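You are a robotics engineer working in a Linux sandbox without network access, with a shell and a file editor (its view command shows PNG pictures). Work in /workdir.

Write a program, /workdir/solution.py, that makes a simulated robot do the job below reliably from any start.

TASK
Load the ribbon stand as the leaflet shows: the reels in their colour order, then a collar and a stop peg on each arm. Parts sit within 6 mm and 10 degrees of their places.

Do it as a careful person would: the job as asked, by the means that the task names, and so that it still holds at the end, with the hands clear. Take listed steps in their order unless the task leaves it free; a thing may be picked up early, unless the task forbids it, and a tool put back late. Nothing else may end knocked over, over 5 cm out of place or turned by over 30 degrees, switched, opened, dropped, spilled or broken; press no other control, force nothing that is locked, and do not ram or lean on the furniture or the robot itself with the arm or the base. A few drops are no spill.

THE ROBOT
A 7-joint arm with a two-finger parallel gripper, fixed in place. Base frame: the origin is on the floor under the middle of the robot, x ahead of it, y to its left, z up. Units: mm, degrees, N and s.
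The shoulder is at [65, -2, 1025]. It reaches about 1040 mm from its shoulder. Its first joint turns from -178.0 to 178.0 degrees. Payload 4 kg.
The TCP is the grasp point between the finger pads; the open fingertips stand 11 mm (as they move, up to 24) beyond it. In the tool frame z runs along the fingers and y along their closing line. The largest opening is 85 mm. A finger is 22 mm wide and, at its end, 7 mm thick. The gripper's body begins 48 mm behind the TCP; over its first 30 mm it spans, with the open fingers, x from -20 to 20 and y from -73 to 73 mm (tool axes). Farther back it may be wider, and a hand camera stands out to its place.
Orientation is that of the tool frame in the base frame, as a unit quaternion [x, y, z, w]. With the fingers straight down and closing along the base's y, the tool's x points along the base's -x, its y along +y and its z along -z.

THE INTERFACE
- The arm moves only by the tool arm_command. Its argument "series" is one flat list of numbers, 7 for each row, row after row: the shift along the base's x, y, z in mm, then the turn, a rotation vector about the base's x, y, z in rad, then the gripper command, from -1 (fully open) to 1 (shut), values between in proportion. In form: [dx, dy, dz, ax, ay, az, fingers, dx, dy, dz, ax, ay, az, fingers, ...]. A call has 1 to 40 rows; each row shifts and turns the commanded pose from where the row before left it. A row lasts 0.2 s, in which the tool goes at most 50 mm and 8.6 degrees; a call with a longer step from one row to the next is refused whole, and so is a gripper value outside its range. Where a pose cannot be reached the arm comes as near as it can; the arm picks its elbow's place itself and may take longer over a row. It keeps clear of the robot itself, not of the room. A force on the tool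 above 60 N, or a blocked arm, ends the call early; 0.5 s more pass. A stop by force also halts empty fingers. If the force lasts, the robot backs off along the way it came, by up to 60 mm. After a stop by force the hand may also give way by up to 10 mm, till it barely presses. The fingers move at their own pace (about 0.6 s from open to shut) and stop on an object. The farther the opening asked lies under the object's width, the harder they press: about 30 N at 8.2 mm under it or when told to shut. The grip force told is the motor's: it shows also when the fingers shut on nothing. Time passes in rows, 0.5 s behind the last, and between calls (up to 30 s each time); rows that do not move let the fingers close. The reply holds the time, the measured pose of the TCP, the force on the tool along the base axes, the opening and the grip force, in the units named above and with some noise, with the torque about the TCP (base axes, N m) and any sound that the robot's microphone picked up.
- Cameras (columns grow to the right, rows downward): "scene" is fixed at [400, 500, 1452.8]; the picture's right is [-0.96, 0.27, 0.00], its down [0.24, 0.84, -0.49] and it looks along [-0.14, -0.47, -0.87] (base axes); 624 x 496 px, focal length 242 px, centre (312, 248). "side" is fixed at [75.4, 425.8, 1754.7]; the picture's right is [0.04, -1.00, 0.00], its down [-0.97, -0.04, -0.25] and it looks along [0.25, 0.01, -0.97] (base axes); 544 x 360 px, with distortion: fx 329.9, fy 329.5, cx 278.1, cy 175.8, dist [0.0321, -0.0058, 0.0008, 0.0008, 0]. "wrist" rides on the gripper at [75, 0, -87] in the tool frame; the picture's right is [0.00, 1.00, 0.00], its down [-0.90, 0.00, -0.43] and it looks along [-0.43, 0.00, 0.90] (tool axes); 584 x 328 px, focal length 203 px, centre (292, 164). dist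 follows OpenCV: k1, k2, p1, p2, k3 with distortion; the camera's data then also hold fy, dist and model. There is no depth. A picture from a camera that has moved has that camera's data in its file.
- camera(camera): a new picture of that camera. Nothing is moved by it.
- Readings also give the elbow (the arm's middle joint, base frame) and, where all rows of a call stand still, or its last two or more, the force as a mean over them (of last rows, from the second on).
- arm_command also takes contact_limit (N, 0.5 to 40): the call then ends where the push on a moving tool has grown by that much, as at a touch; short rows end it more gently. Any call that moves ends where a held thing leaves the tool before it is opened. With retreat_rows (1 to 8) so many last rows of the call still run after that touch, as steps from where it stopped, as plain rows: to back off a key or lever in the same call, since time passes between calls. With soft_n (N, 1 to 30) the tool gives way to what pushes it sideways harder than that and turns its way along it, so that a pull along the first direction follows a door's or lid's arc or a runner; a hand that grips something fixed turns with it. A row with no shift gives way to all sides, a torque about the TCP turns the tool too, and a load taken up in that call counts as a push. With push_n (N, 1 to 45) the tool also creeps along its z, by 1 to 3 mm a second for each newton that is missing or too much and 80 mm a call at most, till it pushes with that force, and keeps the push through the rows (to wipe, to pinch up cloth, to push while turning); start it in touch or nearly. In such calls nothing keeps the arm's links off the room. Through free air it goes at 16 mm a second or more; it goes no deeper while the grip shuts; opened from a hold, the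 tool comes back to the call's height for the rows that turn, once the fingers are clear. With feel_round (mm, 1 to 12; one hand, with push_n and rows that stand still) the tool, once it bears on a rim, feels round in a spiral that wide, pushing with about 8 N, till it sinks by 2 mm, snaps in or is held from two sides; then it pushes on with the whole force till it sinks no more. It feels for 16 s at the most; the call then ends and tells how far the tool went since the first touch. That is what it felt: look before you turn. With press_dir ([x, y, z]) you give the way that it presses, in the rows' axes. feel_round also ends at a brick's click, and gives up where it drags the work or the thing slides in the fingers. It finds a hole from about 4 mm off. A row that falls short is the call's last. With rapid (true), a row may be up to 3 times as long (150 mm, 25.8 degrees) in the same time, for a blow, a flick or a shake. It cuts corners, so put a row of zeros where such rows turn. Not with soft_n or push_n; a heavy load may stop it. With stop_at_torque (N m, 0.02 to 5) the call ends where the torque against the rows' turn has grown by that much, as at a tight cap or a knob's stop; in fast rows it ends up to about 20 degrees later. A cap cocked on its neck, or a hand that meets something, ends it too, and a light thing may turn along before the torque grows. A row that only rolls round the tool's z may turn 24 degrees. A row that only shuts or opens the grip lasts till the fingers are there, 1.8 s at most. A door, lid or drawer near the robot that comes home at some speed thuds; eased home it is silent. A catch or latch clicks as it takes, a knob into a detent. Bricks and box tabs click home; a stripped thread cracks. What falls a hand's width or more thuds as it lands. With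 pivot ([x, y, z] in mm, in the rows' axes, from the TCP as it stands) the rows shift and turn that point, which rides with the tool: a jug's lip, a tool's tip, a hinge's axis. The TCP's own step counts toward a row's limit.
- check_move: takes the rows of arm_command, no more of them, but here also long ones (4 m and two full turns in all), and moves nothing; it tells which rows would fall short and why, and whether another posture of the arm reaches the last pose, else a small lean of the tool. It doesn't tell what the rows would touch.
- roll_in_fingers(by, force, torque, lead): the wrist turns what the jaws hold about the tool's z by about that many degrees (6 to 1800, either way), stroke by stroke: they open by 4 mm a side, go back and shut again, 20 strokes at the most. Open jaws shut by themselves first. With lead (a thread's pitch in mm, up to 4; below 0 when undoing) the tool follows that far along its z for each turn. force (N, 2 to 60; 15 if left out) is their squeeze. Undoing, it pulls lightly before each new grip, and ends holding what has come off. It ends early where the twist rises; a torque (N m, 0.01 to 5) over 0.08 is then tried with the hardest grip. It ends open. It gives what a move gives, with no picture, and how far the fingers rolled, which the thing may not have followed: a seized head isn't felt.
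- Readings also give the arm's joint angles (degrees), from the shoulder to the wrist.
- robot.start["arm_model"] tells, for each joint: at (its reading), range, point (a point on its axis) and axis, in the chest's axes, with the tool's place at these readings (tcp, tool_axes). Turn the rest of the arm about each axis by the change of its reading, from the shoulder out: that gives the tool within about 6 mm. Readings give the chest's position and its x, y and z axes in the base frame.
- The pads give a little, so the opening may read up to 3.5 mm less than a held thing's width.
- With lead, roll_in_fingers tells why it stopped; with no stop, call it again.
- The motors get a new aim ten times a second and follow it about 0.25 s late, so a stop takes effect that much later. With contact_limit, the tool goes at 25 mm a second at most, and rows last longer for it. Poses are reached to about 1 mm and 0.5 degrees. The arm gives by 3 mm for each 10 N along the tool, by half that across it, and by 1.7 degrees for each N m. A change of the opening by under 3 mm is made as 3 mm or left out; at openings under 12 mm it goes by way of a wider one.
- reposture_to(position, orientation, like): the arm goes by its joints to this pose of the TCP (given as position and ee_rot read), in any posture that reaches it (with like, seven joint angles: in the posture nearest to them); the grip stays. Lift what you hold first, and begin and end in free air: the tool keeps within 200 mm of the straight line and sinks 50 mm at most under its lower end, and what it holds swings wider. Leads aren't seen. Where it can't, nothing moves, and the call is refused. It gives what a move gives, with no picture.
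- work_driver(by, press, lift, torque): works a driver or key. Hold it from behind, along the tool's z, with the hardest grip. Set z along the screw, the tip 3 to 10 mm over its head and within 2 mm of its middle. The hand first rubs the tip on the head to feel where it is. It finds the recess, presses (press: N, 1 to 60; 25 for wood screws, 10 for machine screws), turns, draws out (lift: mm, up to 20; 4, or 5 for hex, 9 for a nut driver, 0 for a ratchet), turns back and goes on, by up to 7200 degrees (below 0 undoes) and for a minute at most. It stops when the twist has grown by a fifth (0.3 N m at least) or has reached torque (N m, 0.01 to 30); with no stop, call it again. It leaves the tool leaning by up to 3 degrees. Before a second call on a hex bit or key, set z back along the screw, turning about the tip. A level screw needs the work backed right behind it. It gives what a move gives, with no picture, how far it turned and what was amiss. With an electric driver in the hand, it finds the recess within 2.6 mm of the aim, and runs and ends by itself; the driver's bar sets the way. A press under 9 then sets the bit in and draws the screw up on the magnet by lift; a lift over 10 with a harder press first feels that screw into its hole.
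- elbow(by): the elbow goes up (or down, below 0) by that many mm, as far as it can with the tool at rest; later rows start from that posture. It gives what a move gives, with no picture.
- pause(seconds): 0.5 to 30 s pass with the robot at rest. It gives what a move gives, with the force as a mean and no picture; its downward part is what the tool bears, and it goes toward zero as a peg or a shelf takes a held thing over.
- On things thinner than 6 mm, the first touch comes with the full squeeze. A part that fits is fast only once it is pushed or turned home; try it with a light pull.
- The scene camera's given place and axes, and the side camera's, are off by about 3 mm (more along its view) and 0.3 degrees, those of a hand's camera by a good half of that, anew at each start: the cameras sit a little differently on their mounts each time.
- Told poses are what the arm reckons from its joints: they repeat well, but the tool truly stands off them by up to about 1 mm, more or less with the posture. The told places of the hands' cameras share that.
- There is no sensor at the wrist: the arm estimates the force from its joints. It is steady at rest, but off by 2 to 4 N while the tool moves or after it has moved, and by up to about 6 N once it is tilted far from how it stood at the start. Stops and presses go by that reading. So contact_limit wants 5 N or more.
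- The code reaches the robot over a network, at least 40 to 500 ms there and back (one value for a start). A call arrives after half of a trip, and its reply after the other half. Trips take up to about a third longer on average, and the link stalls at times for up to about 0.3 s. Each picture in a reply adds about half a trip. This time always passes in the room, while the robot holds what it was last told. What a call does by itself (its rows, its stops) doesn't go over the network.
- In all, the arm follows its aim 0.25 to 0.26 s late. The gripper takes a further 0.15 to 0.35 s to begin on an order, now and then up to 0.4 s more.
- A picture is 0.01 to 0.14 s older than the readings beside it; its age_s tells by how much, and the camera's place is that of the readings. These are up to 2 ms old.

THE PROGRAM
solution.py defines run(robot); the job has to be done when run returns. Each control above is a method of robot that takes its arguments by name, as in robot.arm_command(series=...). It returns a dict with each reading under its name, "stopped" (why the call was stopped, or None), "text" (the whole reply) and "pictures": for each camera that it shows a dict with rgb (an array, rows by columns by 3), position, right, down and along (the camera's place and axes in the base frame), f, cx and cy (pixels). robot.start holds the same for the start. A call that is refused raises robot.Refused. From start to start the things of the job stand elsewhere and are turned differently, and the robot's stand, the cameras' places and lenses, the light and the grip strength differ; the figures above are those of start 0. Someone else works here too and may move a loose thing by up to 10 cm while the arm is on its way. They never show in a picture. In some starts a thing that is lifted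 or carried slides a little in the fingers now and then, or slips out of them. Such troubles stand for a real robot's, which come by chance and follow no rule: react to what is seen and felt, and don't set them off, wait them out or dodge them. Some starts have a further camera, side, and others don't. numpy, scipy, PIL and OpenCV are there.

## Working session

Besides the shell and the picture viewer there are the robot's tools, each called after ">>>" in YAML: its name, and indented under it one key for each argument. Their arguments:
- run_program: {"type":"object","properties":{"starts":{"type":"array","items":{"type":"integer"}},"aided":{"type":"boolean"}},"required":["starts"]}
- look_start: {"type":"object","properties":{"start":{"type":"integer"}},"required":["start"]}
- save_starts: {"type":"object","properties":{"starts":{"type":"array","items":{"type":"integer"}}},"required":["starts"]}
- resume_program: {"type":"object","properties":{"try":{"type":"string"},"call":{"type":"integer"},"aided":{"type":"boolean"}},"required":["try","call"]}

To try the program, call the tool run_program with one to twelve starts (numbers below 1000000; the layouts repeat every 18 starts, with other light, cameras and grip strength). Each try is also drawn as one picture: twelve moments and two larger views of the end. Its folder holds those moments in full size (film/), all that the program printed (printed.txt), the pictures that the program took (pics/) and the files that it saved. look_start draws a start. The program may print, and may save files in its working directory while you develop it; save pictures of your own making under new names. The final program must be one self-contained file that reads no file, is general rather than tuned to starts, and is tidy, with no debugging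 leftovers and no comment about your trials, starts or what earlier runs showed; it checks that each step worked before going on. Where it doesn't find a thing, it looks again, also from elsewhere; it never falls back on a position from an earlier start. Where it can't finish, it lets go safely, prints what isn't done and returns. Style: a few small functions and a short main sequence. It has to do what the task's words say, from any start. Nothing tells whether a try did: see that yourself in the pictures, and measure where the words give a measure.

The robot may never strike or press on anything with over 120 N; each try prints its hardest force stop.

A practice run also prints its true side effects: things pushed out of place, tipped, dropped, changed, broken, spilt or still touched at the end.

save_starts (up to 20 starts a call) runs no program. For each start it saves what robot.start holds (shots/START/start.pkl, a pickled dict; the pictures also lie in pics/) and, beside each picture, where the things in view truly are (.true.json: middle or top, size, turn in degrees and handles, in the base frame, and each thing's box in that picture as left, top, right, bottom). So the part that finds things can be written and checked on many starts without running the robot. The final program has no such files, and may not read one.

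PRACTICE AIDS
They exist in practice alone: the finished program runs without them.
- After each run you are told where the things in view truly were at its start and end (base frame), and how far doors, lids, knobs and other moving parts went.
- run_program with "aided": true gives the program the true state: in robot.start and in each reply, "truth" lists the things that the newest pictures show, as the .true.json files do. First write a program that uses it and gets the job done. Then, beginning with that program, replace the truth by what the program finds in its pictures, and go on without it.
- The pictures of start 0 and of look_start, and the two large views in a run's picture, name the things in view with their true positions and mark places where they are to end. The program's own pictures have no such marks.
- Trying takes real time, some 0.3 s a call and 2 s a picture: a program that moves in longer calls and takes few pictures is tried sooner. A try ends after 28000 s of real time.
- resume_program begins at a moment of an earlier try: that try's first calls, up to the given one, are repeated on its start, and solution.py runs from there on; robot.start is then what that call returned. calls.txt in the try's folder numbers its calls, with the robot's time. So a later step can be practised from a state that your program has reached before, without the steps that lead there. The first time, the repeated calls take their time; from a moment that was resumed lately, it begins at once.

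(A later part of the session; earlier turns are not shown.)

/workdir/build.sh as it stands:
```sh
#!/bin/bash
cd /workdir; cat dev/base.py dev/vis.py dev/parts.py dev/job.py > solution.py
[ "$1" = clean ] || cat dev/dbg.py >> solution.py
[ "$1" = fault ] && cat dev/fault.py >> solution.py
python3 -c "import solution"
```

>>> run_program:
  starts: [100,101,102,103,104,105,106,107,108,109,110,111]

```text
start 100: the program ran to its end; ended at 955 s after 472 calls; force stops 0; side effects: none; picture: runs/030_start100/film.png
truly, at the start (base frame, mm): narrow ribbon reel middle [297.0, 570.0, 763.0], turned 130.0 degrees; narrow ribbon reel middle [513.0, 354.0, 763.0], turned 130.0 degrees; narrow ribbon reel middle [338.0, 529.0, 763.0], turned 130.0 degrees; narrow ribbon reel middle [554.0, 313.0, 763.0], turned 130.0 degrees; narrow ribbon reel middle [256.0, 611.0, 763.0], turned 130.0 degrees; narrow ribbon reel middle [472.0, 395.0, 763.0], turned 130.0 degrees; wooden collar middle [215.0, 652.0, 754.0], turned -49.0 degrees; stop peg middle [509.0, 263.0, 737.0], turned 79.0 degrees; wooden collar middle [595.0, 272.0, 754.0], turned -49.0 degrees; stop peg middle [628.0, 401.0, 737.0], turned 85.0 degrees
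truly, at the end (base frame, mm): narrow ribbon reel middle [502.0, 598.0, 838.0], turned 45.0 degrees; narrow ribbon reel middle [484.0, 617.0, 838.0], turned 45.0 degrees; narrow ribbon reel middle [465.0, 635.0, 838.0], turned 45.0 degrees; narrow ribbon reel middle [542.0, 559.0, 838.0], turned 45.0 degrees; narrow ribbon reel middle [560.0, 540.0, 838.0], turned 45.0 degrees; narrow ribbon reel middle [578.0, 522.0, 838.0], turned 45.0 degrees; wooden collar middle [451.0, 649.0, 838.0], turned 45.0 degrees; stop peg middle [606.0, 495.0, 844.0], turned -169.0 degrees; wooden collar middle [593.0, 508.0, 838.0], turned 45.0 degrees; stop peg middle [438.0, 662.0, 844.0], turned 102.0 degrees
truly, parts that move: light switch rocker turns from -7 (shut) to 7 (open) degrees: 7 at the start, 7 to 7 on the way, 7 at the end

start 101: the program ran to its end; ended at 977 s after 457 calls; force stops 0; side effects: none; picture: runs/030_start101/film.png
truly, at the start (base frame, mm): narrow ribbon reel middle [297.0, 358.0, 763.0], turned 130.0 degrees; narrow ribbon reel middle [513.0, 141.0, 763.0], turned 130.0 degrees; narrow ribbon reel middle [338.0, 317.0, 763.0], turned 130.0 degrees; narrow ribbon reel middle [554.0, 100.0, 763.0], turned 130.0 degrees; narrow ribbon reel middle [256.0, 399.0, 763.0], turned 130.0 degrees; narrow ribbon reel middle [472.0, 182.0, 763.0], turned 130.0 degrees; wooden collar middle [215.0, 440.0, 754.0], turned -49.0 degrees; stop peg middle [488.0, 47.0, 737.0], turned -99.0 degrees; wooden collar middle [595.0, 59.0, 754.0], turned -49.0 degrees; stop peg middle [417.0, 341.0, 737.0], turned 22.0 degrees
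truly, at the end (base frame, mm): narrow ribbon reel middle [502.0, 386.0, 838.0], turned 45.0 degrees; narrow ribbon reel middle [484.0, 404.0, 838.0], turned 45.0 degrees; narrow ribbon reel middle [465.0, 423.0, 838.0], turned 45.0 degrees; narrow ribbon reel middle [541.0, 346.0, 838.0], turned 45.0 degrees; narrow ribbon reel middle [560.0, 328.0, 838.0], turned 45.0 degrees; narrow ribbon reel middle [578.0, 310.0, 838.0], turned 45.0 degrees; wooden collar middle [451.0, 437.0, 838.0], turned 45.0 degrees; stop peg middle [605.0, 282.0, 844.0], turned 174.0 degrees; wooden collar middle [593.0, 296.0, 838.0], turned 45.0 degrees; stop peg middle [438.0, 450.0, 844.0], turned 84.0 degrees
truly, parts that move: light switch rocker turns from -7 (shut) to 7 (open) degrees: 7 at the start, 7 to 7 on the way, 7 at the end

start 102: the program ran to its end; ended at 760 s after 402 calls; force stops 0; side effects: none; picture: runs/030_start102/film.png
truly, at the start (base frame, mm): narrow ribbon reel middle [332.0, 464.0, 763.0], turned 130.0 degrees; narrow ribbon reel middle [549.0, 247.0, 763.0], turned 130.0 degrees; narrow ribbon reel middle [373.0, 423.0, 763.0], turned 130.0 degrees; narrow ribbon reel middle [590.0, 206.0, 763.0], turned 130.0 degrees; narrow ribbon reel middle [291.0, 505.0, 763.0], turned 130.0 degrees; narrow ribbon reel middle [508.0, 288.0, 763.0], turned 130.0 degrees; wooden collar middle [250.0, 546.0, 754.0], turned -49.0 degrees; stop peg middle [321.0, 618.0, 737.0], turned -77.0 degrees; wooden collar middle [631.0, 165.0, 754.0], turned -49.0 degrees; stop peg middle [647.0, 213.0, 738.0], turned -37.0 degrees
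truly, at the end (base frame, mm): narrow ribbon reel middle [537.0, 492.0, 838.0], turned 45.0 degrees; narrow ribbon reel middle [519.0, 510.0, 838.0], turned 45.0 degrees; narrow ribbon reel middle [501.0, 529.0, 838.0], turned 45.0 degrees; narrow ribbon reel middle [577.0, 453.0, 838.0], turned 45.0 degrees; narrow ribbon reel middle [595.0, 434.0, 838.0], turned 45.0 degrees; narrow ribbon reel middle [614.0, 416.0, 838.0], turned 45.0 degrees; wooden collar middle [486.0, 543.0, 838.0], turned 45.0 degrees; stop peg middle [474.0, 555.0, 844.0], turned 79.0 degrees; wooden collar middle [628.0, 402.0, 838.0], turned 45.0 degrees; stop peg middle [640.0, 389.0, 844.0], turned -169.0 degrees
truly, parts that move: light switch rocker turns from -7 (shut) to 7 (open) degrees: 7 at the start, 7 to 7 on the way, 7 at the end

start 103: the program ran to its end; ended at 944 s after 470 calls; force stops 0; side effects: none; picture: runs/030_start103/film.png
truly, at the start (base frame, mm): narrow ribbon reel middle [332.0, 464.0, 763.0], turned 130.0 degrees; narrow ribbon reel middle [549.0, 247.0, 763.0], turned 130.0 degrees; narrow ribbon reel middle [373.0, 423.0, 763.0], turned 130.0 degrees; narrow ribbon reel middle [590.0, 206.0, 763.0], turned 130.0 degrees; narrow ribbon reel middle [291.0, 505.0, 763.0], turned 130.0 degrees; narrow ribbon reel middle [508.0, 288.0, 763.0], turned 130.0 degrees; wooden collar middle [250.0, 546.0, 754.0], turned -49.0 degrees; stop peg middle [515.0, 166.0, 737.0], turned -62.0 degrees; wooden collar middle [631.0, 165.0, 754.0], turned -49.0 degrees; stop peg middle [511.0, 366.0, 737.0], turned 132.0 degrees
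truly, at the end (base frame, mm): narrow ribbon reel middle [537.0, 492.0, 838.0], turned 45.0 degrees; narrow ribbon reel middle [519.0, 510.0, 838.0], turned 45.0 degrees; narrow ribbon reel middle [501.0, 529.0, 838.0], turned 45.0 degrees; narrow ribbon reel middle [577.0, 452.0, 838.0], turned 45.0 degrees; narrow ribbon reel middle [595.0, 434.0, 838.0], turned 45.0 degrees; narrow ribbon reel middle [614.0, 416.0, 838.0], turned 45.0 degrees; wooden collar middle [486.0, 543.0, 838.0], turned 45.0 degrees; stop peg middle [641.0, 388.0, 844.0], turned -169.0 degrees; wooden collar middle [628.0, 402.0, 838.0], turned 45.0 degrees; stop peg middle [473.0, 556.0, 844.0], turned 34.0 degrees
truly, parts that move: light switch rocker turns from -7 (shut) to 7 (open) degrees: 7 at the start, 7 to 7 on the way, 7 at the end

start 104: the program ran to its end; ended at 894 s after 481 calls; force stops 0; side effects: none; picture: runs/030_start104/film.png
truly, at the start (base frame, mm): narrow ribbon reel middle [226.0, 429.0, 763.0], turned 130.0 degrees; narrow ribbon reel middle [443.0, 212.0, 763.0], turned 130.0 degrees; narrow ribbon reel middle [267.0, 387.0, 763.0], turned 130.0 degrees; narrow ribbon reel middle [484.0, 171.0, 763.0], turned 130.0 degrees; narrow ribbon reel middle [185.0, 470.0, 763.0], turned 130.0 degrees; narrow ribbon reel middle [402.0, 253.0, 763.0], turned 130.0 degrees; wooden collar middle [144.0, 511.0, 754.0], turned -49.0 degrees; stop peg middle [309.0, 254.0, 737.0], turned -180.0 degrees; wooden collar middle [525.0, 130.0, 754.0], turned -49.0 degrees; stop peg middle [425.0, 124.0, 737.0], turned -58.0 degrees
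truly, at the end (base frame, mm): narrow ribbon reel middle [431.0, 457.0, 838.0], turned 45.0 degrees; narrow ribbon reel middle [413.0, 475.0, 838.0], turned 45.0 degrees; narrow ribbon reel middle [394.0, 494.0, 838.0], turned -135.0 degrees; narrow ribbon reel middle [471.0, 417.0, 838.0], turned 45.0 degrees; narrow ribbon reel middle [489.0, 399.0, 838.0], turned 45.0 degrees; narrow ribbon reel middle [508.0, 380.0, 838.0], turned 45.0 degrees; wooden collar middle [380.0, 508.0, 838.0], turned 45.0 degrees; stop peg middle [368.0, 520.0, 844.0], turned 89.0 degrees; wooden collar middle [522.0, 366.0, 838.0], turned 45.0 degrees; stop peg middle [534.0, 354.0, 844.0], turned -56.0 degrees
truly, parts that move: light switch rocker turns from -7 (shut) to 7 (open) degrees: 7 at the start, 7 to 7 on the way, 7 at the end

start 105: the program ran to its end; ended at 1216 s after 555 calls; force stops 0; side effects: none; picture: runs/030_start105/film.png
truly, at the start (base frame, mm): narrow ribbon reel middle [297.0, 499.0, 763.0], turned 130.0 degrees; narrow ribbon reel middle [513.0, 283.0, 763.0], turned 130.0 degrees; narrow ribbon reel middle [338.0, 458.0, 763.0], turned 130.0 degrees; narrow ribbon reel middle [554.0, 242.0, 763.0], turned 130.0 degrees; narrow ribbon reel middle [256.0, 540.0, 763.0], turned 130.0 degrees; narrow ribbon reel middle [472.0, 324.0, 763.0], turned 130.0 degrees; wooden collar middle [215.0, 581.0, 754.0], turned -49.0 degrees; stop peg middle [367.0, 535.0, 737.0], turned -49.0 degrees; wooden collar middle [595.0, 201.0, 754.0], turned -49.0 degrees; stop peg middle [240.0, 652.0, 737.0], turned 71.0 degrees
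truly, at the end (base frame, mm): narrow ribbon reel middle [502.0, 527.0, 838.0], turned 45.0 degrees; narrow ribbon reel middle [484.0, 546.0, 838.0], turned 45.0 degrees; narrow ribbon reel middle [465.0, 564.0, 838.0], turned -135.0 degrees; narrow ribbon reel middle [542.0, 488.0, 838.0], turned 45.0 degrees; narrow ribbon reel middle [560.0, 469.0, 838.0], turned 45.0 degrees; narrow ribbon reel middle [578.0, 451.0, 838.0], turned 45.0 degrees; wooden collar middle [451.0, 578.0, 838.0], turned 45.0 degrees; stop peg middle [605.0, 424.0, 844.0], turned -34.0 degrees; wooden collar middle [593.0, 437.0, 838.0], turned 45.0 degrees; stop peg middle [438.0, 592.0, 844.0], turned 79.0 degrees

start 106: the program ran to its end; ended at 730 s after 399 calls; force stops 0; side effects: none; picture: runs/030_start106/film.png
truly, at the start (base frame, mm): narrow ribbon reel middle [332.0, 464.0, 763.0], turned 130.0 degrees; narrow ribbon reel middle [549.0, 247.0, 763.0], turned 130.0 degrees; narrow ribbon reel middle [373.0, 423.0, 763.0], turned 130.0 degrees; narrow ribbon reel middle [590.0, 206.0, 763.0], turned 130.0 degrees; narrow ribbon reel middle [291.0, 505.0, 763.0], turned 130.0 degrees; narrow ribbon reel middle [508.0, 288.0, 763.0], turned 130.0 degrees; wooden collar middle [250.0, 546.0, 754.0], turned -49.0 degrees; stop peg middle [466.0, 390.0, 737.0], turned 26.0 degrees; wooden collar middle [631.0, 165.0, 754.0], turned -49.0 degrees; stop peg middle [444.0, 247.0, 737.0], turned 65.0 degrees
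truly, at the end (base frame, mm): narrow ribbon reel middle [537.0, 492.0, 838.0], turned 45.0 degrees; narrow ribbon reel middle [519.0, 511.0, 838.0], turned 45.0 degrees; narrow ribbon reel middle [501.0, 529.0, 838.0], turned 45.0 degrees; narrow ribbon reel middle [577.0, 452.0, 838.0], turned 45.0 degrees; narrow ribbon reel middle [595.0, 434.0, 838.0], turned 45.0 degrees; narrow ribbon reel middle [614.0, 416.0, 838.0], turned 45.0 degrees; wooden collar middle [486.0, 543.0, 838.0], turned 45.0 degrees; stop peg middle [474.0, 556.0, 844.0], turned 103.0 degrees; wooden collar middle [628.0, 402.0, 838.0], turned 45.0 degrees; stop peg middle [641.0, 389.0, 844.0], turned 169.0 degrees

start 107: the program ran to its end; ended at 892 s after 467 calls; force stops 0; side effects: none; picture: runs/030_start107/film.png
truly, at the start (base frame, mm): narrow ribbon reel middle [262.0, 464.0, 763.0], turned 130.0 degrees; narrow ribbon reel middle [478.0, 247.0, 763.0], turned 130.0 degrees; narrow ribbon reel middle [303.0, 423.0, 763.0], turned 130.0 degrees; narrow ribbon reel middle [519.0, 206.0, 763.0], turned 130.0 degrees; narrow ribbon reel middle [221.0, 505.0, 763.0], turned 130.0 degrees; narrow ribbon reel middle [437.0, 288.0, 763.0], turned 130.0 degrees; wooden collar middle [180.0, 546.0, 754.0], turned -49.0 degrees; stop peg middle [404.0, 393.0, 737.0], turned 33.0 degrees; wooden collar middle [560.0, 165.0, 754.0], turned -49.0 degrees; stop peg middle [420.0, 229.0, 737.0], turned -45.0 degrees
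truly, at the end (base frame, mm): narrow ribbon reel middle [467.0, 492.0, 838.0], turned 45.0 degrees; narrow ribbon reel middle [448.0, 511.0, 838.0], turned 45.0 degrees; narrow ribbon reel middle [430.0, 529.0, 838.0], turned 45.0 degrees; narrow ribbon reel middle [506.0, 453.0, 838.0], turned 45.0 degrees; narrow ribbon reel middle [525.0, 434.0, 838.0], turned 45.0 degrees; narrow ribbon reel middle [543.0, 416.0, 838.0], turned 45.0 degrees; wooden collar middle [416.0, 543.0, 838.0], turned 45.0 degrees; stop peg middle [403.0, 556.0, 844.0], turned 76.0 degrees; wooden collar middle [557.0, 402.0, 838.0], turned 45.0 degrees; stop peg middle [569.0, 389.0, 844.0], turned 169.0 degrees
truly, parts that move: light switch rocker turns from -7 (shut) to 7 (open) degrees: 7 at the start, 7 to 7 on the way, 7 at the end

start 108: the program ran to its end; ended at 806 s after 410 calls; force stops 0; side effects: none; picture: runs/030_start108/film.png
truly, at the start (base frame, mm): narrow ribbon reel middle [226.0, 499.0, 763.0], turned 130.0 degrees; narrow ribbon reel middle [443.0, 283.0, 763.0], turned 130.0 degrees; narrow ribbon reel middle [267.0, 458.0, 763.0], turned 130.0 degrees; narrow ribbon reel middle [484.0, 242.0, 763.0], turned 130.0 degrees; narrow ribbon reel middle [185.0, 540.0, 763.0], turned 130.0 degrees; narrow ribbon reel middle [402.0, 324.0, 763.0], turned 130.0 degrees; wooden collar middle [144.0, 581.0, 754.0], turned -49.0 degrees; stop peg middle [219.0, 417.0, 737.0], turned 17.0 degrees; wooden collar middle [525.0, 201.0, 754.0], turned -49.0 degrees; stop peg middle [582.0, 234.0, 737.0], turned 8.0 degrees
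truly, at the end (base frame, mm): narrow ribbon reel middle [431.0, 527.0, 838.0], turned 45.0 degrees; narrow ribbon reel middle [413.0, 546.0, 838.0], turned 45.0 degrees; narrow ribbon reel middle [395.0, 564.0, 838.0], turned 45.0 degrees; narrow ribbon reel middle [471.0, 488.0, 838.0], turned 45.0 degrees; narrow ribbon reel middle [489.0, 469.0, 838.0], turned 45.0 degrees; narrow ribbon reel middle [508.0, 451.0, 838.0], turned 45.0 degrees; wooden collar middle [380.0, 578.0, 838.0], turned 45.0 degrees; stop peg middle [368.0, 591.0, 844.0], turned 101.0 degrees; wooden collar middle [522.0, 437.0, 838.0], turned 45.0 degrees; stop peg middle [535.0, 424.0, 844.0], turned -168.0 degrees
truly, parts that move: light switch rocker turns from -7 (shut) to 7 (open) degrees: 7 at the start, 7 to 7 on the way, 7 at the end

start 109: the program ran to its end; ended at 1026 s after 493 calls; force stops 0; side effects: none; picture: runs/030_start109/film.png
truly, at the start (base frame, mm): narrow ribbon reel middle [368.0, 429.0, 763.0], turned 130.0 degrees; narrow ribbon reel middle [584.0, 212.0, 763.0], turned 130.0 degrees; narrow ribbon reel middle [409.0, 387.0, 763.0], turned 130.0 degrees; narrow ribbon reel middle [625.0, 171.0, 763.0], turned 130.0 degrees; narrow ribbon reel middle [327.0, 470.0, 763.0], turned 130.0 degrees; narrow ribbon reel middle [543.0, 253.0, 763.0], turned 130.0 degrees; wooden collar middle [286.0, 511.0, 754.0], turned -49.0 degrees; stop peg middle [479.0, 189.0, 737.0], turned 168.0 degrees; wooden collar middle [666.0, 130.0, 754.0], turned -49.0 degrees; stop peg middle [468.0, 469.0, 737.0], turned 11.0 degrees
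truly, at the end (base frame, mm): narrow ribbon reel middle [573.0, 457.0, 838.0], turned 45.0 degrees; narrow ribbon reel middle [554.0, 475.0, 838.0], turned 45.0 degrees; narrow ribbon reel middle [536.0, 494.0, 838.0], turned 45.0 degrees; narrow ribbon reel middle [612.0, 417.0, 838.0], turned 45.0 degrees; narrow ribbon reel middle [631.0, 399.0, 838.0], turned 45.0 degrees; narrow ribbon reel middle [649.0, 380.0, 838.0], turned 45.0 degrees; wooden collar middle [522.0, 508.0, 838.0], turned 45.0 degrees; stop peg middle [676.0, 354.0, 844.0], turned 11.0 degrees; wooden collar middle [663.0, 366.0, 838.0], turned 45.0 degrees; stop peg middle [509.0, 520.0, 844.0], turned 78.0 degrees
truly, parts that move: light switch rocker turns from -7 (shut) to 7 (open) degrees: 7 at the start, 7 to 7 on the way, 7 at the end

start 110: the program ran to its end; ended at 1103 s after 513 calls; force stops 0; side effects: none; picture: runs/030_start110/film.png
truly, at the start (base frame, mm): narrow ribbon reel middle [262.0, 535.0, 763.0], turned 130.0 degrees; narrow ribbon reel middle [478.0, 318.0, 763.0], turned 130.0 degrees; narrow ribbon reel middle [303.0, 494.0, 763.0], turned 130.0 degrees; narrow ribbon reel middle [519.0, 277.0, 763.0], turned 130.0 degrees; narrow ribbon reel middle [221.0, 576.0, 763.0], turned 130.0 degrees; narrow ribbon reel middle [437.0, 359.0, 763.0], turned 130.0 degrees; wooden collar middle [180.0, 617.0, 754.0], turned -49.0 degrees; stop peg middle [467.0, 455.0, 737.0], turned -153.0 degrees; wooden collar middle [560.0, 236.0, 754.0], turned -49.0 degrees; stop peg middle [118.0, 567.0, 737.0], turned -79.0 degrees
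truly, at the end (base frame, mm): narrow ribbon reel middle [467.0, 563.0, 838.0], turned 45.0 degrees; narrow ribbon reel middle [448.0, 581.0, 838.0], turned 45.0 degrees; narrow ribbon reel middle [430.0, 600.0, 838.0], turned 45.0 degrees; narrow ribbon reel middle [506.0, 523.0, 838.0], turned 45.0 degrees; narrow ribbon reel middle [525.0, 505.0, 838.0], turned 45.0 degrees; narrow ribbon reel middle [543.0, 487.0, 838.0], turned 45.0 degrees; wooden collar middle [416.0, 614.0, 838.0], turned 45.0 degrees; stop peg middle [570.0, 459.0, 844.0], turned 169.0 degrees; wooden collar middle [557.0, 472.0, 838.0], turned 45.0 degrees; stop peg middle [404.0, 626.0, 844.0], turned 79.0 degrees
truly, parts that move: light switch rocker turns from -7 (shut) to 7 (open) degrees: 7 at the start, 7 to 7 on the way, 7 at the end

start 111: the program ran to its end; ended at 976 s after 462 calls; force stops 0; side effects: none; picture: runs/030_start111/film.png
truly, at the start (base frame, mm): narrow ribbon reel middle [262.0, 464.0, 763.0], turned 130.0 degrees; narrow ribbon reel middle [478.0, 247.0, 763.0], turned 130.0 degrees; narrow ribbon reel middle [303.0, 423.0, 763.0], turned 130.0 degrees; narrow ribbon reel middle [519.0, 206.0, 763.0], turned 130.0 degrees; narrow ribbon reel middle [221.0, 505.0, 763.0], turned 130.0 degrees; narrow ribbon reel middle [437.0, 288.0, 763.0], turned 130.0 degrees; wooden collar middle [180.0, 546.0, 754.0], turned -49.0 degrees; stop peg middle [384.0, 241.0, 737.0], turned 80.0 degrees; wooden collar middle [560.0, 165.0, 754.0], turned -49.0 degrees; stop peg middle [342.0, 523.0, 737.0], turned -179.0 degrees
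truly, at the end (base frame, mm): narrow ribbon reel middle [467.0, 492.0, 838.0], turned 45.0 degrees; narrow ribbon reel middle [448.0, 510.0, 838.0], turned 45.0 degrees; narrow ribbon reel middle [430.0, 529.0, 838.0], turned 45.0 degrees; narrow ribbon reel middle [506.0, 453.0, 838.0], turned 45.0 degrees; narrow ribbon reel middle [525.0, 434.0, 838.0], turned 45.0 degrees; narrow ribbon reel middle [543.0, 416.0, 838.0], turned 45.0 degrees; wooden collar middle [416.0, 543.0, 838.0], turned 45.0 degrees; stop peg middle [570.0, 389.0, 844.0], turned -177.0 degrees; wooden collar middle [557.0, 402.0, 838.0], turned 45.0 degrees; stop peg middle [403.0, 555.0, 844.0], turned 101.0 degrees
truly, parts that move: light switch rocker turns from -7 (shut) to 7 (open) degrees: 7 at the start, 7 to 7 on the way, 7 at the end
```

```bash
cd /workdir && cp solution.py final_030.py && cp -r dev dev_030 && head -5 runs/030_start105/calls.txt | cut -c1-250; ls runs/030_start105; for r in runs/030_*; do echo $r $(grep -c "left the tool" $r/calls.txt) $(grep -ci "thud" $r/calls.txt) $(wc -c < $r/printed.txt); done
```

```text
1 6.3 s reposture_to
2 7.6 s pause
3 7.8 s camera
4 10.2 s reposture_to
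5 11.4 s pause
calls.txt
film
film.png
pics
printed.txt
solution.py
runs/030_start100 0 0 0
runs/030_start101 0 0 0
runs/030_start102 0 0 0
runs/030_start103 0 0 0
runs/030_start104 0 0 0
runs/030_start105 0 0 0
runs/030_start106 0 0 0
runs/030_start107 0 0 0
runs/030_start108 0 0 0
runs/030_start109 0 0 0
runs/030_start110 0 0 0
runs/030_start111 0 0 0
```

View /workdir/runs/030_start105/film.png

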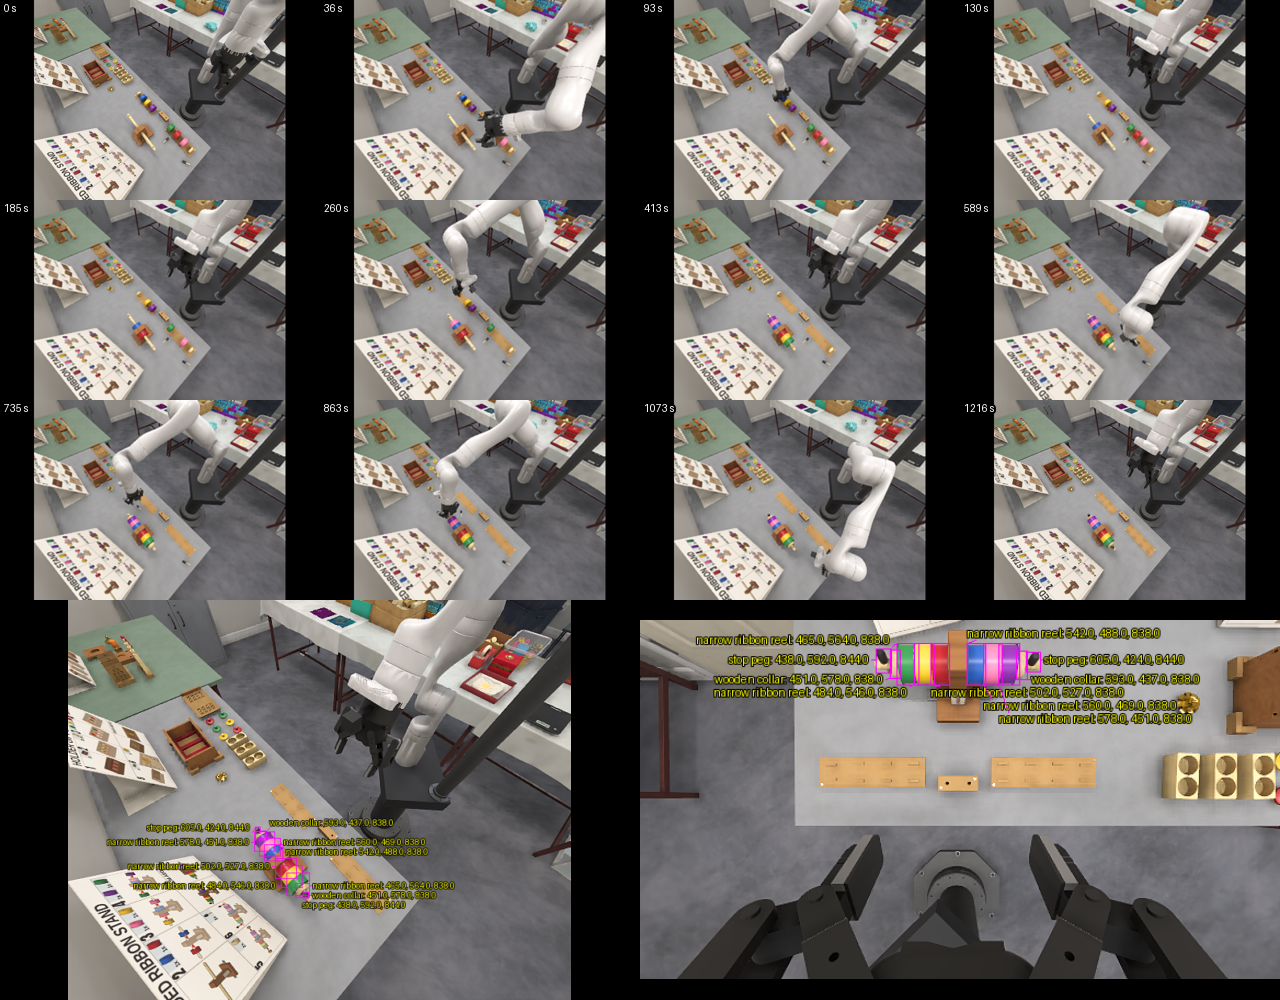

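```bash
cd /workdir && ./build.sh && echo ok
```

```text
ok
```

>>> run_program:
  starts: [112,113,114,115,116,117,118,119,120,121,122,123]
  aided: true

```text
start 112: the program ran to its end; ended at 864 s after 445 calls; force stops 0; side effects: none; picture: runs/031_start112/film.png
truly, at the start (base frame, mm): narrow ribbon reel middle [368.0, 429.0, 763.0], turned 130.0 degrees; narrow ribbon reel middle [584.0, 212.0, 763.0], turned 130.0 degrees; narrow ribbon reel middle [409.0, 387.0, 763.0], turned 130.0 degrees; narrow ribbon reel middle [625.0, 171.0, 763.0], turned 130.0 degrees; narrow ribbon reel middle [327.0, 470.0, 763.0], turned 130.0 degrees; narrow ribbon reel middle [543.0, 253.0, 763.0], turned 130.0 degrees; wooden collar middle [286.0, 511.0, 754.0], turned -49.0 degrees; stop peg middle [414.0, 618.0, 737.0], turned -168.0 degrees; wooden collar middle [666.0, 130.0, 754.0], turned -49.0 degrees; stop peg middle [563.0, 95.0, 737.0], turned -80.0 degrees
truly, at the end (base frame, mm): narrow ribbon reel middle [573.0, 457.0, 838.0], turned 45.0 degrees; narrow ribbon reel middle [554.0, 475.0, 838.0], turned 45.0 degrees; narrow ribbon reel middle [536.0, 494.0, 838.0], turned 45.0 degrees; narrow ribbon reel middle [612.0, 417.0, 838.0], turned 45.0 degrees; narrow ribbon reel middle [631.0, 399.0, 838.0], turned 45.0 degrees; narrow ribbon reel middle [649.0, 380.0, 838.0], turned 45.0 degrees; wooden collar middle [522.0, 508.0, 838.0], turned 45.0 degrees; stop peg middle [509.0, 521.0, 844.0], turned 107.0 degrees; wooden collar middle [663.0, 366.0, 838.0], turned 45.0 degrees; stop peg middle [675.0, 354.0, 844.0], turned 169.0 degrees
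truly, parts that move: light switch rocker turns from -7 (shut) to 7 (open) degrees: 7 at the start, 7 to 7 on the way, 7 at the end

start 113: the program ran to its end; ended at 830 s after 441 calls; force stops 0; side effects: none; picture: runs/031_start113/film.png
truly, at the start (base frame, mm): narrow ribbon reel middle [297.0, 429.0, 763.0], turned 130.0 degrees; narrow ribbon reel middle [513.0, 212.0, 763.0], turned 130.0 degrees; narrow ribbon reel middle [338.0, 387.0, 763.0], turned 130.0 degrees; narrow ribbon reel middle [554.0, 171.0, 763.0], turned 130.0 degrees; narrow ribbon reel middle [256.0, 470.0, 763.0], turned 130.0 degrees; narrow ribbon reel middle [472.0, 253.0, 763.0], turned 130.0 degrees; wooden collar middle [215.0, 511.0, 754.0], turned -49.0 degrees; stop peg middle [256.0, 373.0, 737.0], turned -36.0 degrees; wooden collar middle [595.0, 130.0, 754.0], turned -49.0 degrees; stop peg middle [738.0, 183.0, 737.0], turned 58.0 degrees
truly, at the end (base frame, mm): narrow ribbon reel middle [502.0, 457.0, 838.0], turned 45.0 degrees; narrow ribbon reel middle [484.0, 475.0, 838.0], turned 45.0 degrees; narrow ribbon reel middle [465.0, 493.0, 838.0], turned 45.0 degrees; narrow ribbon reel middle [542.0, 417.0, 838.0], turned 45.0 degrees; narrow ribbon reel middle [560.0, 399.0, 838.0], turned 45.0 degrees; narrow ribbon reel middle [578.0, 380.0, 838.0], turned 45.0 degrees; wooden collar middle [451.0, 508.0, 838.0], turned 45.0 degrees; stop peg middle [438.0, 520.0, 844.0], turned 102.0 degrees; wooden collar middle [593.0, 366.0, 838.0], turned 45.0 degrees; stop peg middle [605.0, 353.0, 844.0], turned 168.0 degrees
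truly, parts that move: light switch rocker turns from -7 (shut) to 7 (open) degrees: 7 at the start, 7 to 7 on the way, 7 at the end

start 114: the program ran to its end; ended at 910 s after 451 calls; force stops 0; side effects: none; picture: runs/031_start114/film.png
truly, at the start (base frame, mm): narrow ribbon reel middle [191.0, 393.0, 763.0], turned 130.0 degrees; narrow ribbon reel middle [407.0, 177.0, 763.0], turned 130.0 degrees; narrow ribbon reel middle [232.0, 352.0, 763.0], turned 130.0 degrees; narrow ribbon reel middle [448.0, 136.0, 763.0], turned 130.0 degrees; narrow ribbon reel middle [150.0, 434.0, 763.0], turned 130.0 degrees; narrow ribbon reel middle [366.0, 218.0, 763.0], turned 130.0 degrees; wooden collar middle [109.0, 475.0, 754.0], turned -49.0 degrees; stop peg middle [355.0, 290.0, 737.0], turned -32.0 degrees; wooden collar middle [489.0, 95.0, 754.0], turned -49.0 degrees; stop peg middle [304.0, 461.0, 737.0], turned 134.0 degrees
truly, at the end (base frame, mm): narrow ribbon reel middle [396.0, 421.0, 838.0], turned 45.0 degrees; narrow ribbon reel middle [378.0, 440.0, 838.0], turned 45.0 degrees; narrow ribbon reel middle [359.0, 458.0, 838.0], turned 45.0 degrees; narrow ribbon reel middle [436.0, 382.0, 838.0], turned 45.0 degrees; narrow ribbon reel middle [454.0, 363.0, 838.0], turned 45.0 degrees; narrow ribbon reel middle [472.0, 345.0, 838.0], turned 45.0 degrees; wooden collar middle [345.0, 472.0, 838.0], turned 45.0 degrees; stop peg middle [499.0, 318.0, 844.0], turned 175.0 degrees; wooden collar middle [487.0, 331.0, 838.0], turned 45.0 degrees; stop peg middle [332.0, 485.0, 844.0], turned 56.0 degrees
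truly, parts that move: light switch rocker turns from -7 (shut) to 7 (open) degrees: 7 at the start, 7 to 7 on the way, 7 at the end

start 115: the program ran to its end; ended at 949 s after 443 calls; force stops 0; side effects: none; picture: runs/031_start115/film.png
truly, at the start (base frame, mm): narrow ribbon reel middle [368.0, 429.0, 763.0], turned 130.0 degrees; narrow ribbon reel middle [584.0, 212.0, 763.0], turned 130.0 degrees; narrow ribbon reel middle [409.0, 387.0, 763.0], turned 130.0 degrees; narrow ribbon reel middle [625.0, 171.0, 763.0], turned 130.0 degrees; narrow ribbon reel middle [327.0, 470.0, 763.0], turned 130.0 degrees; narrow ribbon reel middle [543.0, 253.0, 763.0], turned 130.0 degrees; wooden collar middle [286.0, 511.0, 754.0], turned -45.0 degrees; stop peg middle [503.0, 173.0, 737.0], turned -92.0 degrees; wooden collar middle [666.0, 130.0, 754.0], turned -49.0 degrees; stop peg middle [280.0, 612.0, 737.0], turned 82.0 degrees
truly, at the end (base frame, mm): narrow ribbon reel middle [573.0, 457.0, 838.0], turned 45.0 degrees; narrow ribbon reel middle [554.0, 475.0, 838.0], turned 45.0 degrees; narrow ribbon reel middle [536.0, 494.0, 838.0], turned 45.0 degrees; narrow ribbon reel middle [612.0, 417.0, 838.0], turned 45.0 degrees; narrow ribbon reel middle [631.0, 399.0, 838.0], turned 45.0 degrees; narrow ribbon reel middle [649.0, 380.0, 838.0], turned 45.0 degrees; wooden collar middle [522.0, 508.0, 838.0], turned 45.0 degrees; stop peg middle [676.0, 354.0, 844.0], turned -145.0 degrees; wooden collar middle [663.0, 366.0, 838.0], turned 45.0 degrees; stop peg middle [510.0, 520.0, 844.0], turned 169.0 degrees
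truly, parts that move: light switch rocker turns from -7 (shut) to 7 (open) degrees: 7 at the start, 7 to 7 on the way, 7 at the end

start 116: the program ran to its end; ended at 773 s after 417 calls; force stops 0; side effects: none; picture: runs/031_start116/film.png
truly, at the start (base frame, mm): narrow ribbon reel middle [262.0, 322.0, 763.0], turned 130.0 degrees; narrow ribbon reel middle [478.0, 106.0, 763.0], turned 130.0 degrees; narrow ribbon reel middle [303.0, 281.0, 763.0], turned 130.0 degrees; narrow ribbon reel middle [519.0, 65.0, 763.0], turned 130.0 degrees; narrow ribbon reel middle [221.0, 363.0, 763.0], turned 130.0 degrees; narrow ribbon reel middle [437.0, 147.0, 763.0], turned 130.0 degrees; wooden collar middle [180.0, 404.0, 754.0], turned -49.0 degrees; stop peg middle [382.0, 275.0, 737.0], turned 85.0 degrees; wooden collar middle [560.0, 24.0, 754.0], turned -49.0 degrees; stop peg middle [498.0, -34.0, 737.0], turned -159.0 degrees
truly, at the end (base frame, mm): narrow ribbon reel middle [467.0, 351.0, 838.0], turned 45.0 degrees; narrow ribbon reel middle [448.0, 369.0, 838.0], turned 45.0 degrees; narrow ribbon reel middle [430.0, 387.0, 838.0], turned 45.0 degrees; narrow ribbon reel middle [506.0, 311.0, 838.0], turned 45.0 degrees; narrow ribbon reel middle [525.0, 293.0, 838.0], turned 45.0 degrees; narrow ribbon reel middle [543.0, 274.0, 838.0], turned 45.0 degrees; wooden collar middle [416.0, 402.0, 838.0], turned 45.0 degrees; stop peg middle [402.0, 414.0, 844.0], turned 79.0 degrees; wooden collar middle [557.0, 260.0, 838.0], turned 45.0 degrees; stop peg middle [570.0, 248.0, 844.0], turned 172.0 degrees
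truly, parts that move: light switch rocker turns from -7 (shut) to 7 (open) degrees: 7 at the start, 7 to 7 on the way, 7 at the end

start 117: the program ran to its end; ended at 1090 s after 501 calls; force stops 0; side effects: none; picture: runs/031_start117/film.png
truly, at the start (base frame, mm): narrow ribbon reel middle [297.0, 499.0, 763.0], turned 130.0 degrees; narrow ribbon reel middle [513.0, 283.0, 763.0], turned 130.0 degrees; narrow ribbon reel middle [338.0, 458.0, 763.0], turned 130.0 degrees; narrow ribbon reel middle [554.0, 242.0, 763.0], turned 130.0 degrees; narrow ribbon reel middle [256.0, 540.0, 763.0], turned 130.0 degrees; narrow ribbon reel middle [472.0, 324.0, 763.0], turned 130.0 degrees; wooden collar middle [215.0, 581.0, 754.0], turned -49.0 degrees; stop peg middle [380.0, 568.0, 737.0], turned 108.0 degrees; wooden collar middle [595.0, 201.0, 754.0], turned -49.0 degrees; stop peg middle [197.0, 488.0, 737.0], turned -152.0 degrees
truly, at the end (base frame, mm): narrow ribbon reel middle [502.0, 528.0, 838.0], turned 45.0 degrees; narrow ribbon reel middle [484.0, 546.0, 838.0], turned 45.0 degrees; narrow ribbon reel middle [465.0, 564.0, 838.0], turned 45.0 degrees; narrow ribbon reel middle [542.0, 488.0, 838.0], turned 45.0 degrees; narrow ribbon reel middle [560.0, 470.0, 838.0], turned 45.0 degrees; narrow ribbon reel middle [578.0, 451.0, 838.0], turned 45.0 degrees; wooden collar middle [451.0, 578.0, 838.0], turned 45.0 degrees; stop peg middle [605.0, 424.0, 844.0], turned -11.0 degrees; wooden collar middle [593.0, 437.0, 838.0], turned 45.0 degrees; stop peg middle [438.0, 592.0, 844.0], turned 101.0 degrees

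start 118: the program ran to its end; ended at 901 s after 472 calls; force stops 0; side effects: none; picture: runs/031_start118/film.png
truly, at the start (base frame, mm): narrow ribbon reel middle [297.0, 570.0, 763.0], turned 130.0 degrees; narrow ribbon reel middle [513.0, 354.0, 763.0], turned 130.0 degrees; narrow ribbon reel middle [338.0, 529.0, 763.0], turned 130.0 degrees; narrow ribbon reel middle [554.0, 313.0, 763.0], turned 130.0 degrees; narrow ribbon reel middle [256.0, 611.0, 763.0], turned 130.0 degrees; narrow ribbon reel middle [472.0, 395.0, 763.0], turned 130.0 degrees; wooden collar middle [215.0, 652.0, 754.0], turned -49.0 degrees; stop peg middle [509.0, 263.0, 737.0], turned 79.0 degrees; wooden collar middle [595.0, 272.0, 754.0], turned -49.0 degrees; stop peg middle [628.0, 401.0, 737.0], turned 85.0 degrees
truly, at the end (base frame, mm): narrow ribbon reel middle [502.0, 598.0, 838.0], turned 45.0 degrees; narrow ribbon reel middle [484.0, 617.0, 838.0], turned 45.0 degrees; narrow ribbon reel middle [465.0, 635.0, 838.0], turned 45.0 degrees; narrow ribbon reel middle [542.0, 559.0, 838.0], turned 45.0 degrees; narrow ribbon reel middle [560.0, 540.0, 838.0], turned 45.0 degrees; narrow ribbon reel middle [578.0, 522.0, 838.0], turned 45.0 degrees; wooden collar middle [451.0, 649.0, 838.0], turned 45.0 degrees; stop peg middle [605.0, 495.0, 844.0], turned -124.0 degrees; wooden collar middle [593.0, 508.0, 838.0], turned 45.0 degrees; stop peg middle [438.0, 661.0, 844.0], turned 56.0 degrees
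truly, parts that move: light switch rocker turns from -7 (shut) to 7 (open) degrees: 7 at the start, 7 to 7 on the way, 7 at the end

start 119: the program ran to its end; ended at 879 s after 413 calls; force stops 0; side effects: none; picture: runs/031_start119/film.png
truly, at the start (base frame, mm): narrow ribbon reel middle [297.0, 358.0, 763.0], turned 130.0 degrees; narrow ribbon reel middle [513.0, 141.0, 763.0], turned 130.0 degrees; narrow ribbon reel middle [338.0, 317.0, 763.0], turned 130.0 degrees; narrow ribbon reel middle [554.0, 100.0, 763.0], turned 130.0 degrees; narrow ribbon reel middle [256.0, 399.0, 763.0], turned 130.0 degrees; narrow ribbon reel middle [472.0, 182.0, 763.0], turned 130.0 degrees; wooden collar middle [215.0, 440.0, 754.0], turned -49.0 degrees; stop peg middle [488.0, 47.0, 737.0], turned -99.0 degrees; wooden collar middle [595.0, 59.0, 754.0], turned -49.0 degrees; stop peg middle [417.0, 341.0, 737.0], turned 22.0 degrees
truly, at the end (base frame, mm): narrow ribbon reel middle [502.0, 386.0, 838.0], turned 45.0 degrees; narrow ribbon reel middle [484.0, 404.0, 838.0], turned 45.0 degrees; narrow ribbon reel middle [465.0, 423.0, 838.0], turned 45.0 degrees; narrow ribbon reel middle [542.0, 346.0, 838.0], turned 45.0 degrees; narrow ribbon reel middle [560.0, 328.0, 838.0], turned 45.0 degrees; narrow ribbon reel middle [578.0, 310.0, 838.0], turned 45.0 degrees; wooden collar middle [451.0, 437.0, 838.0], turned 45.0 degrees; stop peg middle [605.0, 282.0, 844.0], turned 148.0 degrees; wooden collar middle [593.0, 296.0, 838.0], turned 45.0 degrees; stop peg middle [438.0, 449.0, 844.0], turned 73.0 degrees
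truly, parts that move: light switch rocker turns from -7 (shut) to 7 (open) degrees: 7 at the start, 7 to 7 on the way, 7 at the end

start 120: the program ran to its end; ended at 811 s after 409 calls; force stops 0; side effects: none; picture: runs/031_start120/film.png
truly, at the start (base frame, mm): narrow ribbon reel middle [332.0, 464.0, 763.0], turned 130.0 degrees; narrow ribbon reel middle [549.0, 247.0, 763.0], turned 130.0 degrees; narrow ribbon reel middle [373.0, 423.0, 763.0], turned 130.0 degrees; narrow ribbon reel middle [590.0, 206.0, 763.0], turned 130.0 degrees; narrow ribbon reel middle [291.0, 505.0, 763.0], turned 130.0 degrees; narrow ribbon reel middle [508.0, 288.0, 763.0], turned 130.0 degrees; wooden collar middle [250.0, 546.0, 754.0], turned -49.0 degrees; stop peg middle [321.0, 618.0, 737.0], turned -77.0 degrees; wooden collar middle [631.0, 165.0, 754.0], turned -49.0 degrees; stop peg middle [647.0, 213.0, 738.0], turned -37.0 degrees
truly, at the end (base frame, mm): narrow ribbon reel middle [537.0, 492.0, 838.0], turned 45.0 degrees; narrow ribbon reel middle [519.0, 511.0, 838.0], turned 45.0 degrees; narrow ribbon reel middle [501.0, 529.0, 838.0], turned 45.0 degrees; narrow ribbon reel middle [577.0, 452.0, 838.0], turned 45.0 degrees; narrow ribbon reel middle [595.0, 434.0, 838.0], turned 45.0 degrees; narrow ribbon reel middle [614.0, 416.0, 838.0], turned 45.0 degrees; wooden collar middle [486.0, 543.0, 838.0], turned 45.0 degrees; stop peg middle [474.0, 556.0, 844.0], turned 98.0 degrees; wooden collar middle [628.0, 402.0, 838.0], turned 45.0 degrees; stop peg middle [641.0, 388.0, 844.0], turned -170.0 degrees
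truly, parts that move: light switch rocker turns from -7 (shut) to 7 (open) degrees: 7 at the start, 7 to 7 on the way, 7 at the end

start 121: the program ran to its end; ended at 986 s after 461 calls; force stops 0; side effects: none; picture: runs/031_start121/film.png
truly, at the start (base frame, mm): narrow ribbon reel middle [332.0, 464.0, 763.0], turned 130.0 degrees; narrow ribbon reel middle [549.0, 247.0, 763.0], turned 130.0 degrees; narrow ribbon reel middle [373.0, 423.0, 763.0], turned 130.0 degrees; narrow ribbon reel middle [590.0, 206.0, 763.0], turned 130.0 degrees; narrow ribbon reel middle [291.0, 505.0, 763.0], turned 130.0 degrees; narrow ribbon reel middle [508.0, 288.0, 763.0], turned 130.0 degrees; wooden collar middle [250.0, 546.0, 754.0], turned -49.0 degrees; stop peg middle [515.0, 166.0, 737.0], turned -62.0 degrees; wooden collar middle [631.0, 165.0, 754.0], turned -49.0 degrees; stop peg middle [511.0, 366.0, 737.0], turned 132.0 degrees
truly, at the end (base frame, mm): narrow ribbon reel middle [537.0, 492.0, 838.0], turned 45.0 degrees; narrow ribbon reel middle [519.0, 511.0, 838.0], turned -135.0 degrees; narrow ribbon reel middle [501.0, 529.0, 838.0], turned 45.0 degrees; narrow ribbon reel middle [577.0, 452.0, 838.0], turned 45.0 degrees; narrow ribbon reel middle [595.0, 434.0, 838.0], turned 45.0 degrees; narrow ribbon reel middle [614.0, 416.0, 838.0], turned 45.0 degrees; wooden collar middle [486.0, 543.0, 838.0], turned 45.0 degrees; stop peg middle [641.0, 389.0, 844.0], turned -169.0 degrees; wooden collar middle [628.0, 402.0, 838.0], turned 45.0 degrees; stop peg middle [474.0, 556.0, 844.0], turned 101.0 degrees
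truly, parts that move: light switch rocker turns from -7 (shut) to 7 (open) degrees: 7 at the start, 7 to 7 on the way, 7 at the end

start 122: the program ran to its end; ended at 894 s after 470 calls; force stops 0; side effects: none; picture: runs/031_start122/film.png
truly, at the start (base frame, mm): narrow ribbon reel middle [226.0, 429.0, 763.0], turned 130.0 degrees; narrow ribbon reel middle [443.0, 212.0, 763.0], turned 130.0 degrees; narrow ribbon reel middle [267.0, 387.0, 763.0], turned 130.0 degrees; narrow ribbon reel middle [484.0, 171.0, 763.0], turned 130.0 degrees; narrow ribbon reel middle [185.0, 470.0, 763.0], turned 130.0 degrees; narrow ribbon reel middle [402.0, 253.0, 763.0], turned 130.0 degrees; wooden collar middle [144.0, 511.0, 754.0], turned -49.0 degrees; stop peg middle [309.0, 254.0, 737.0], turned -180.0 degrees; wooden collar middle [525.0, 130.0, 754.0], turned -49.0 degrees; stop peg middle [425.0, 124.0, 737.0], turned -58.0 degrees
truly, at the end (base frame, mm): narrow ribbon reel middle [431.0, 457.0, 838.0], turned 45.0 degrees; narrow ribbon reel middle [413.0, 475.0, 838.0], turned 45.0 degrees; narrow ribbon reel middle [394.0, 493.0, 838.0], turned 45.0 degrees; narrow ribbon reel middle [471.0, 417.0, 838.0], turned 45.0 degrees; narrow ribbon reel middle [489.0, 399.0, 838.0], turned 45.0 degrees; narrow ribbon reel middle [508.0, 380.0, 838.0], turned 45.0 degrees; wooden collar middle [380.0, 508.0, 838.0], turned 45.0 degrees; stop peg middle [368.0, 521.0, 844.0], turned -80.0 degrees; wooden collar middle [522.0, 366.0, 838.0], turned 45.0 degrees; stop peg middle [534.0, 353.0, 844.0], turned 146.0 degrees
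truly, parts that move: light switch rocker turns from -7 (shut) to 7 (open) degrees: 7 at the start, 7 to 7 on the way, 7 at the end

start 123: the program ran to its end; ended at 1041 s after 457 calls; force stops 0; side effects: none; picture: runs/031_start123/film.png
truly, at the start (base frame, mm): narrow ribbon reel middle [297.0, 499.0, 763.0], turned 130.0 degrees; narrow ribbon reel middle [513.0, 283.0, 763.0], turned 130.0 degrees; narrow ribbon reel middle [338.0, 458.0, 763.0], turned 130.0 degrees; narrow ribbon reel middle [554.0, 242.0, 763.0], turned 130.0 degrees; narrow ribbon reel middle [256.0, 540.0, 763.0], turned 130.0 degrees; narrow ribbon reel middle [472.0, 324.0, 763.0], turned 130.0 degrees; wooden collar middle [215.0, 581.0, 754.0], turned -49.0 degrees; stop peg middle [367.0, 535.0, 737.0], turned -49.0 degrees; wooden collar middle [595.0, 201.0, 754.0], turned -49.0 degrees; stop peg middle [240.0, 652.0, 737.0], turned 71.0 degrees
truly, at the end (base frame, mm): narrow ribbon reel middle [502.0, 527.0, 838.0], turned 45.0 degrees; narrow ribbon reel middle [484.0, 546.0, 838.0], turned 45.0 degrees; narrow ribbon reel middle [465.0, 564.0, 838.0], turned 45.0 degrees; narrow ribbon reel middle [542.0, 488.0, 838.0], turned 45.0 degrees; narrow ribbon reel middle [560.0, 469.0, 838.0], turned 45.0 degrees; narrow ribbon reel middle [578.0, 451.0, 838.0], turned 45.0 degrees; wooden collar middle [451.0, 578.0, 838.0], turned 45.0 degrees; stop peg middle [605.0, 424.0, 844.0], turned 169.0 degrees; wooden collar middle [593.0, 437.0, 838.0], turned 45.0 degrees; stop peg middle [438.0, 592.0, 844.0], turned 57.0 degrees
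truly, parts that move: light switch rocker turns from -7 (shut) to 7 (open) degrees: 7 at the start, 7 to 7 on the way, 7 at the end
```

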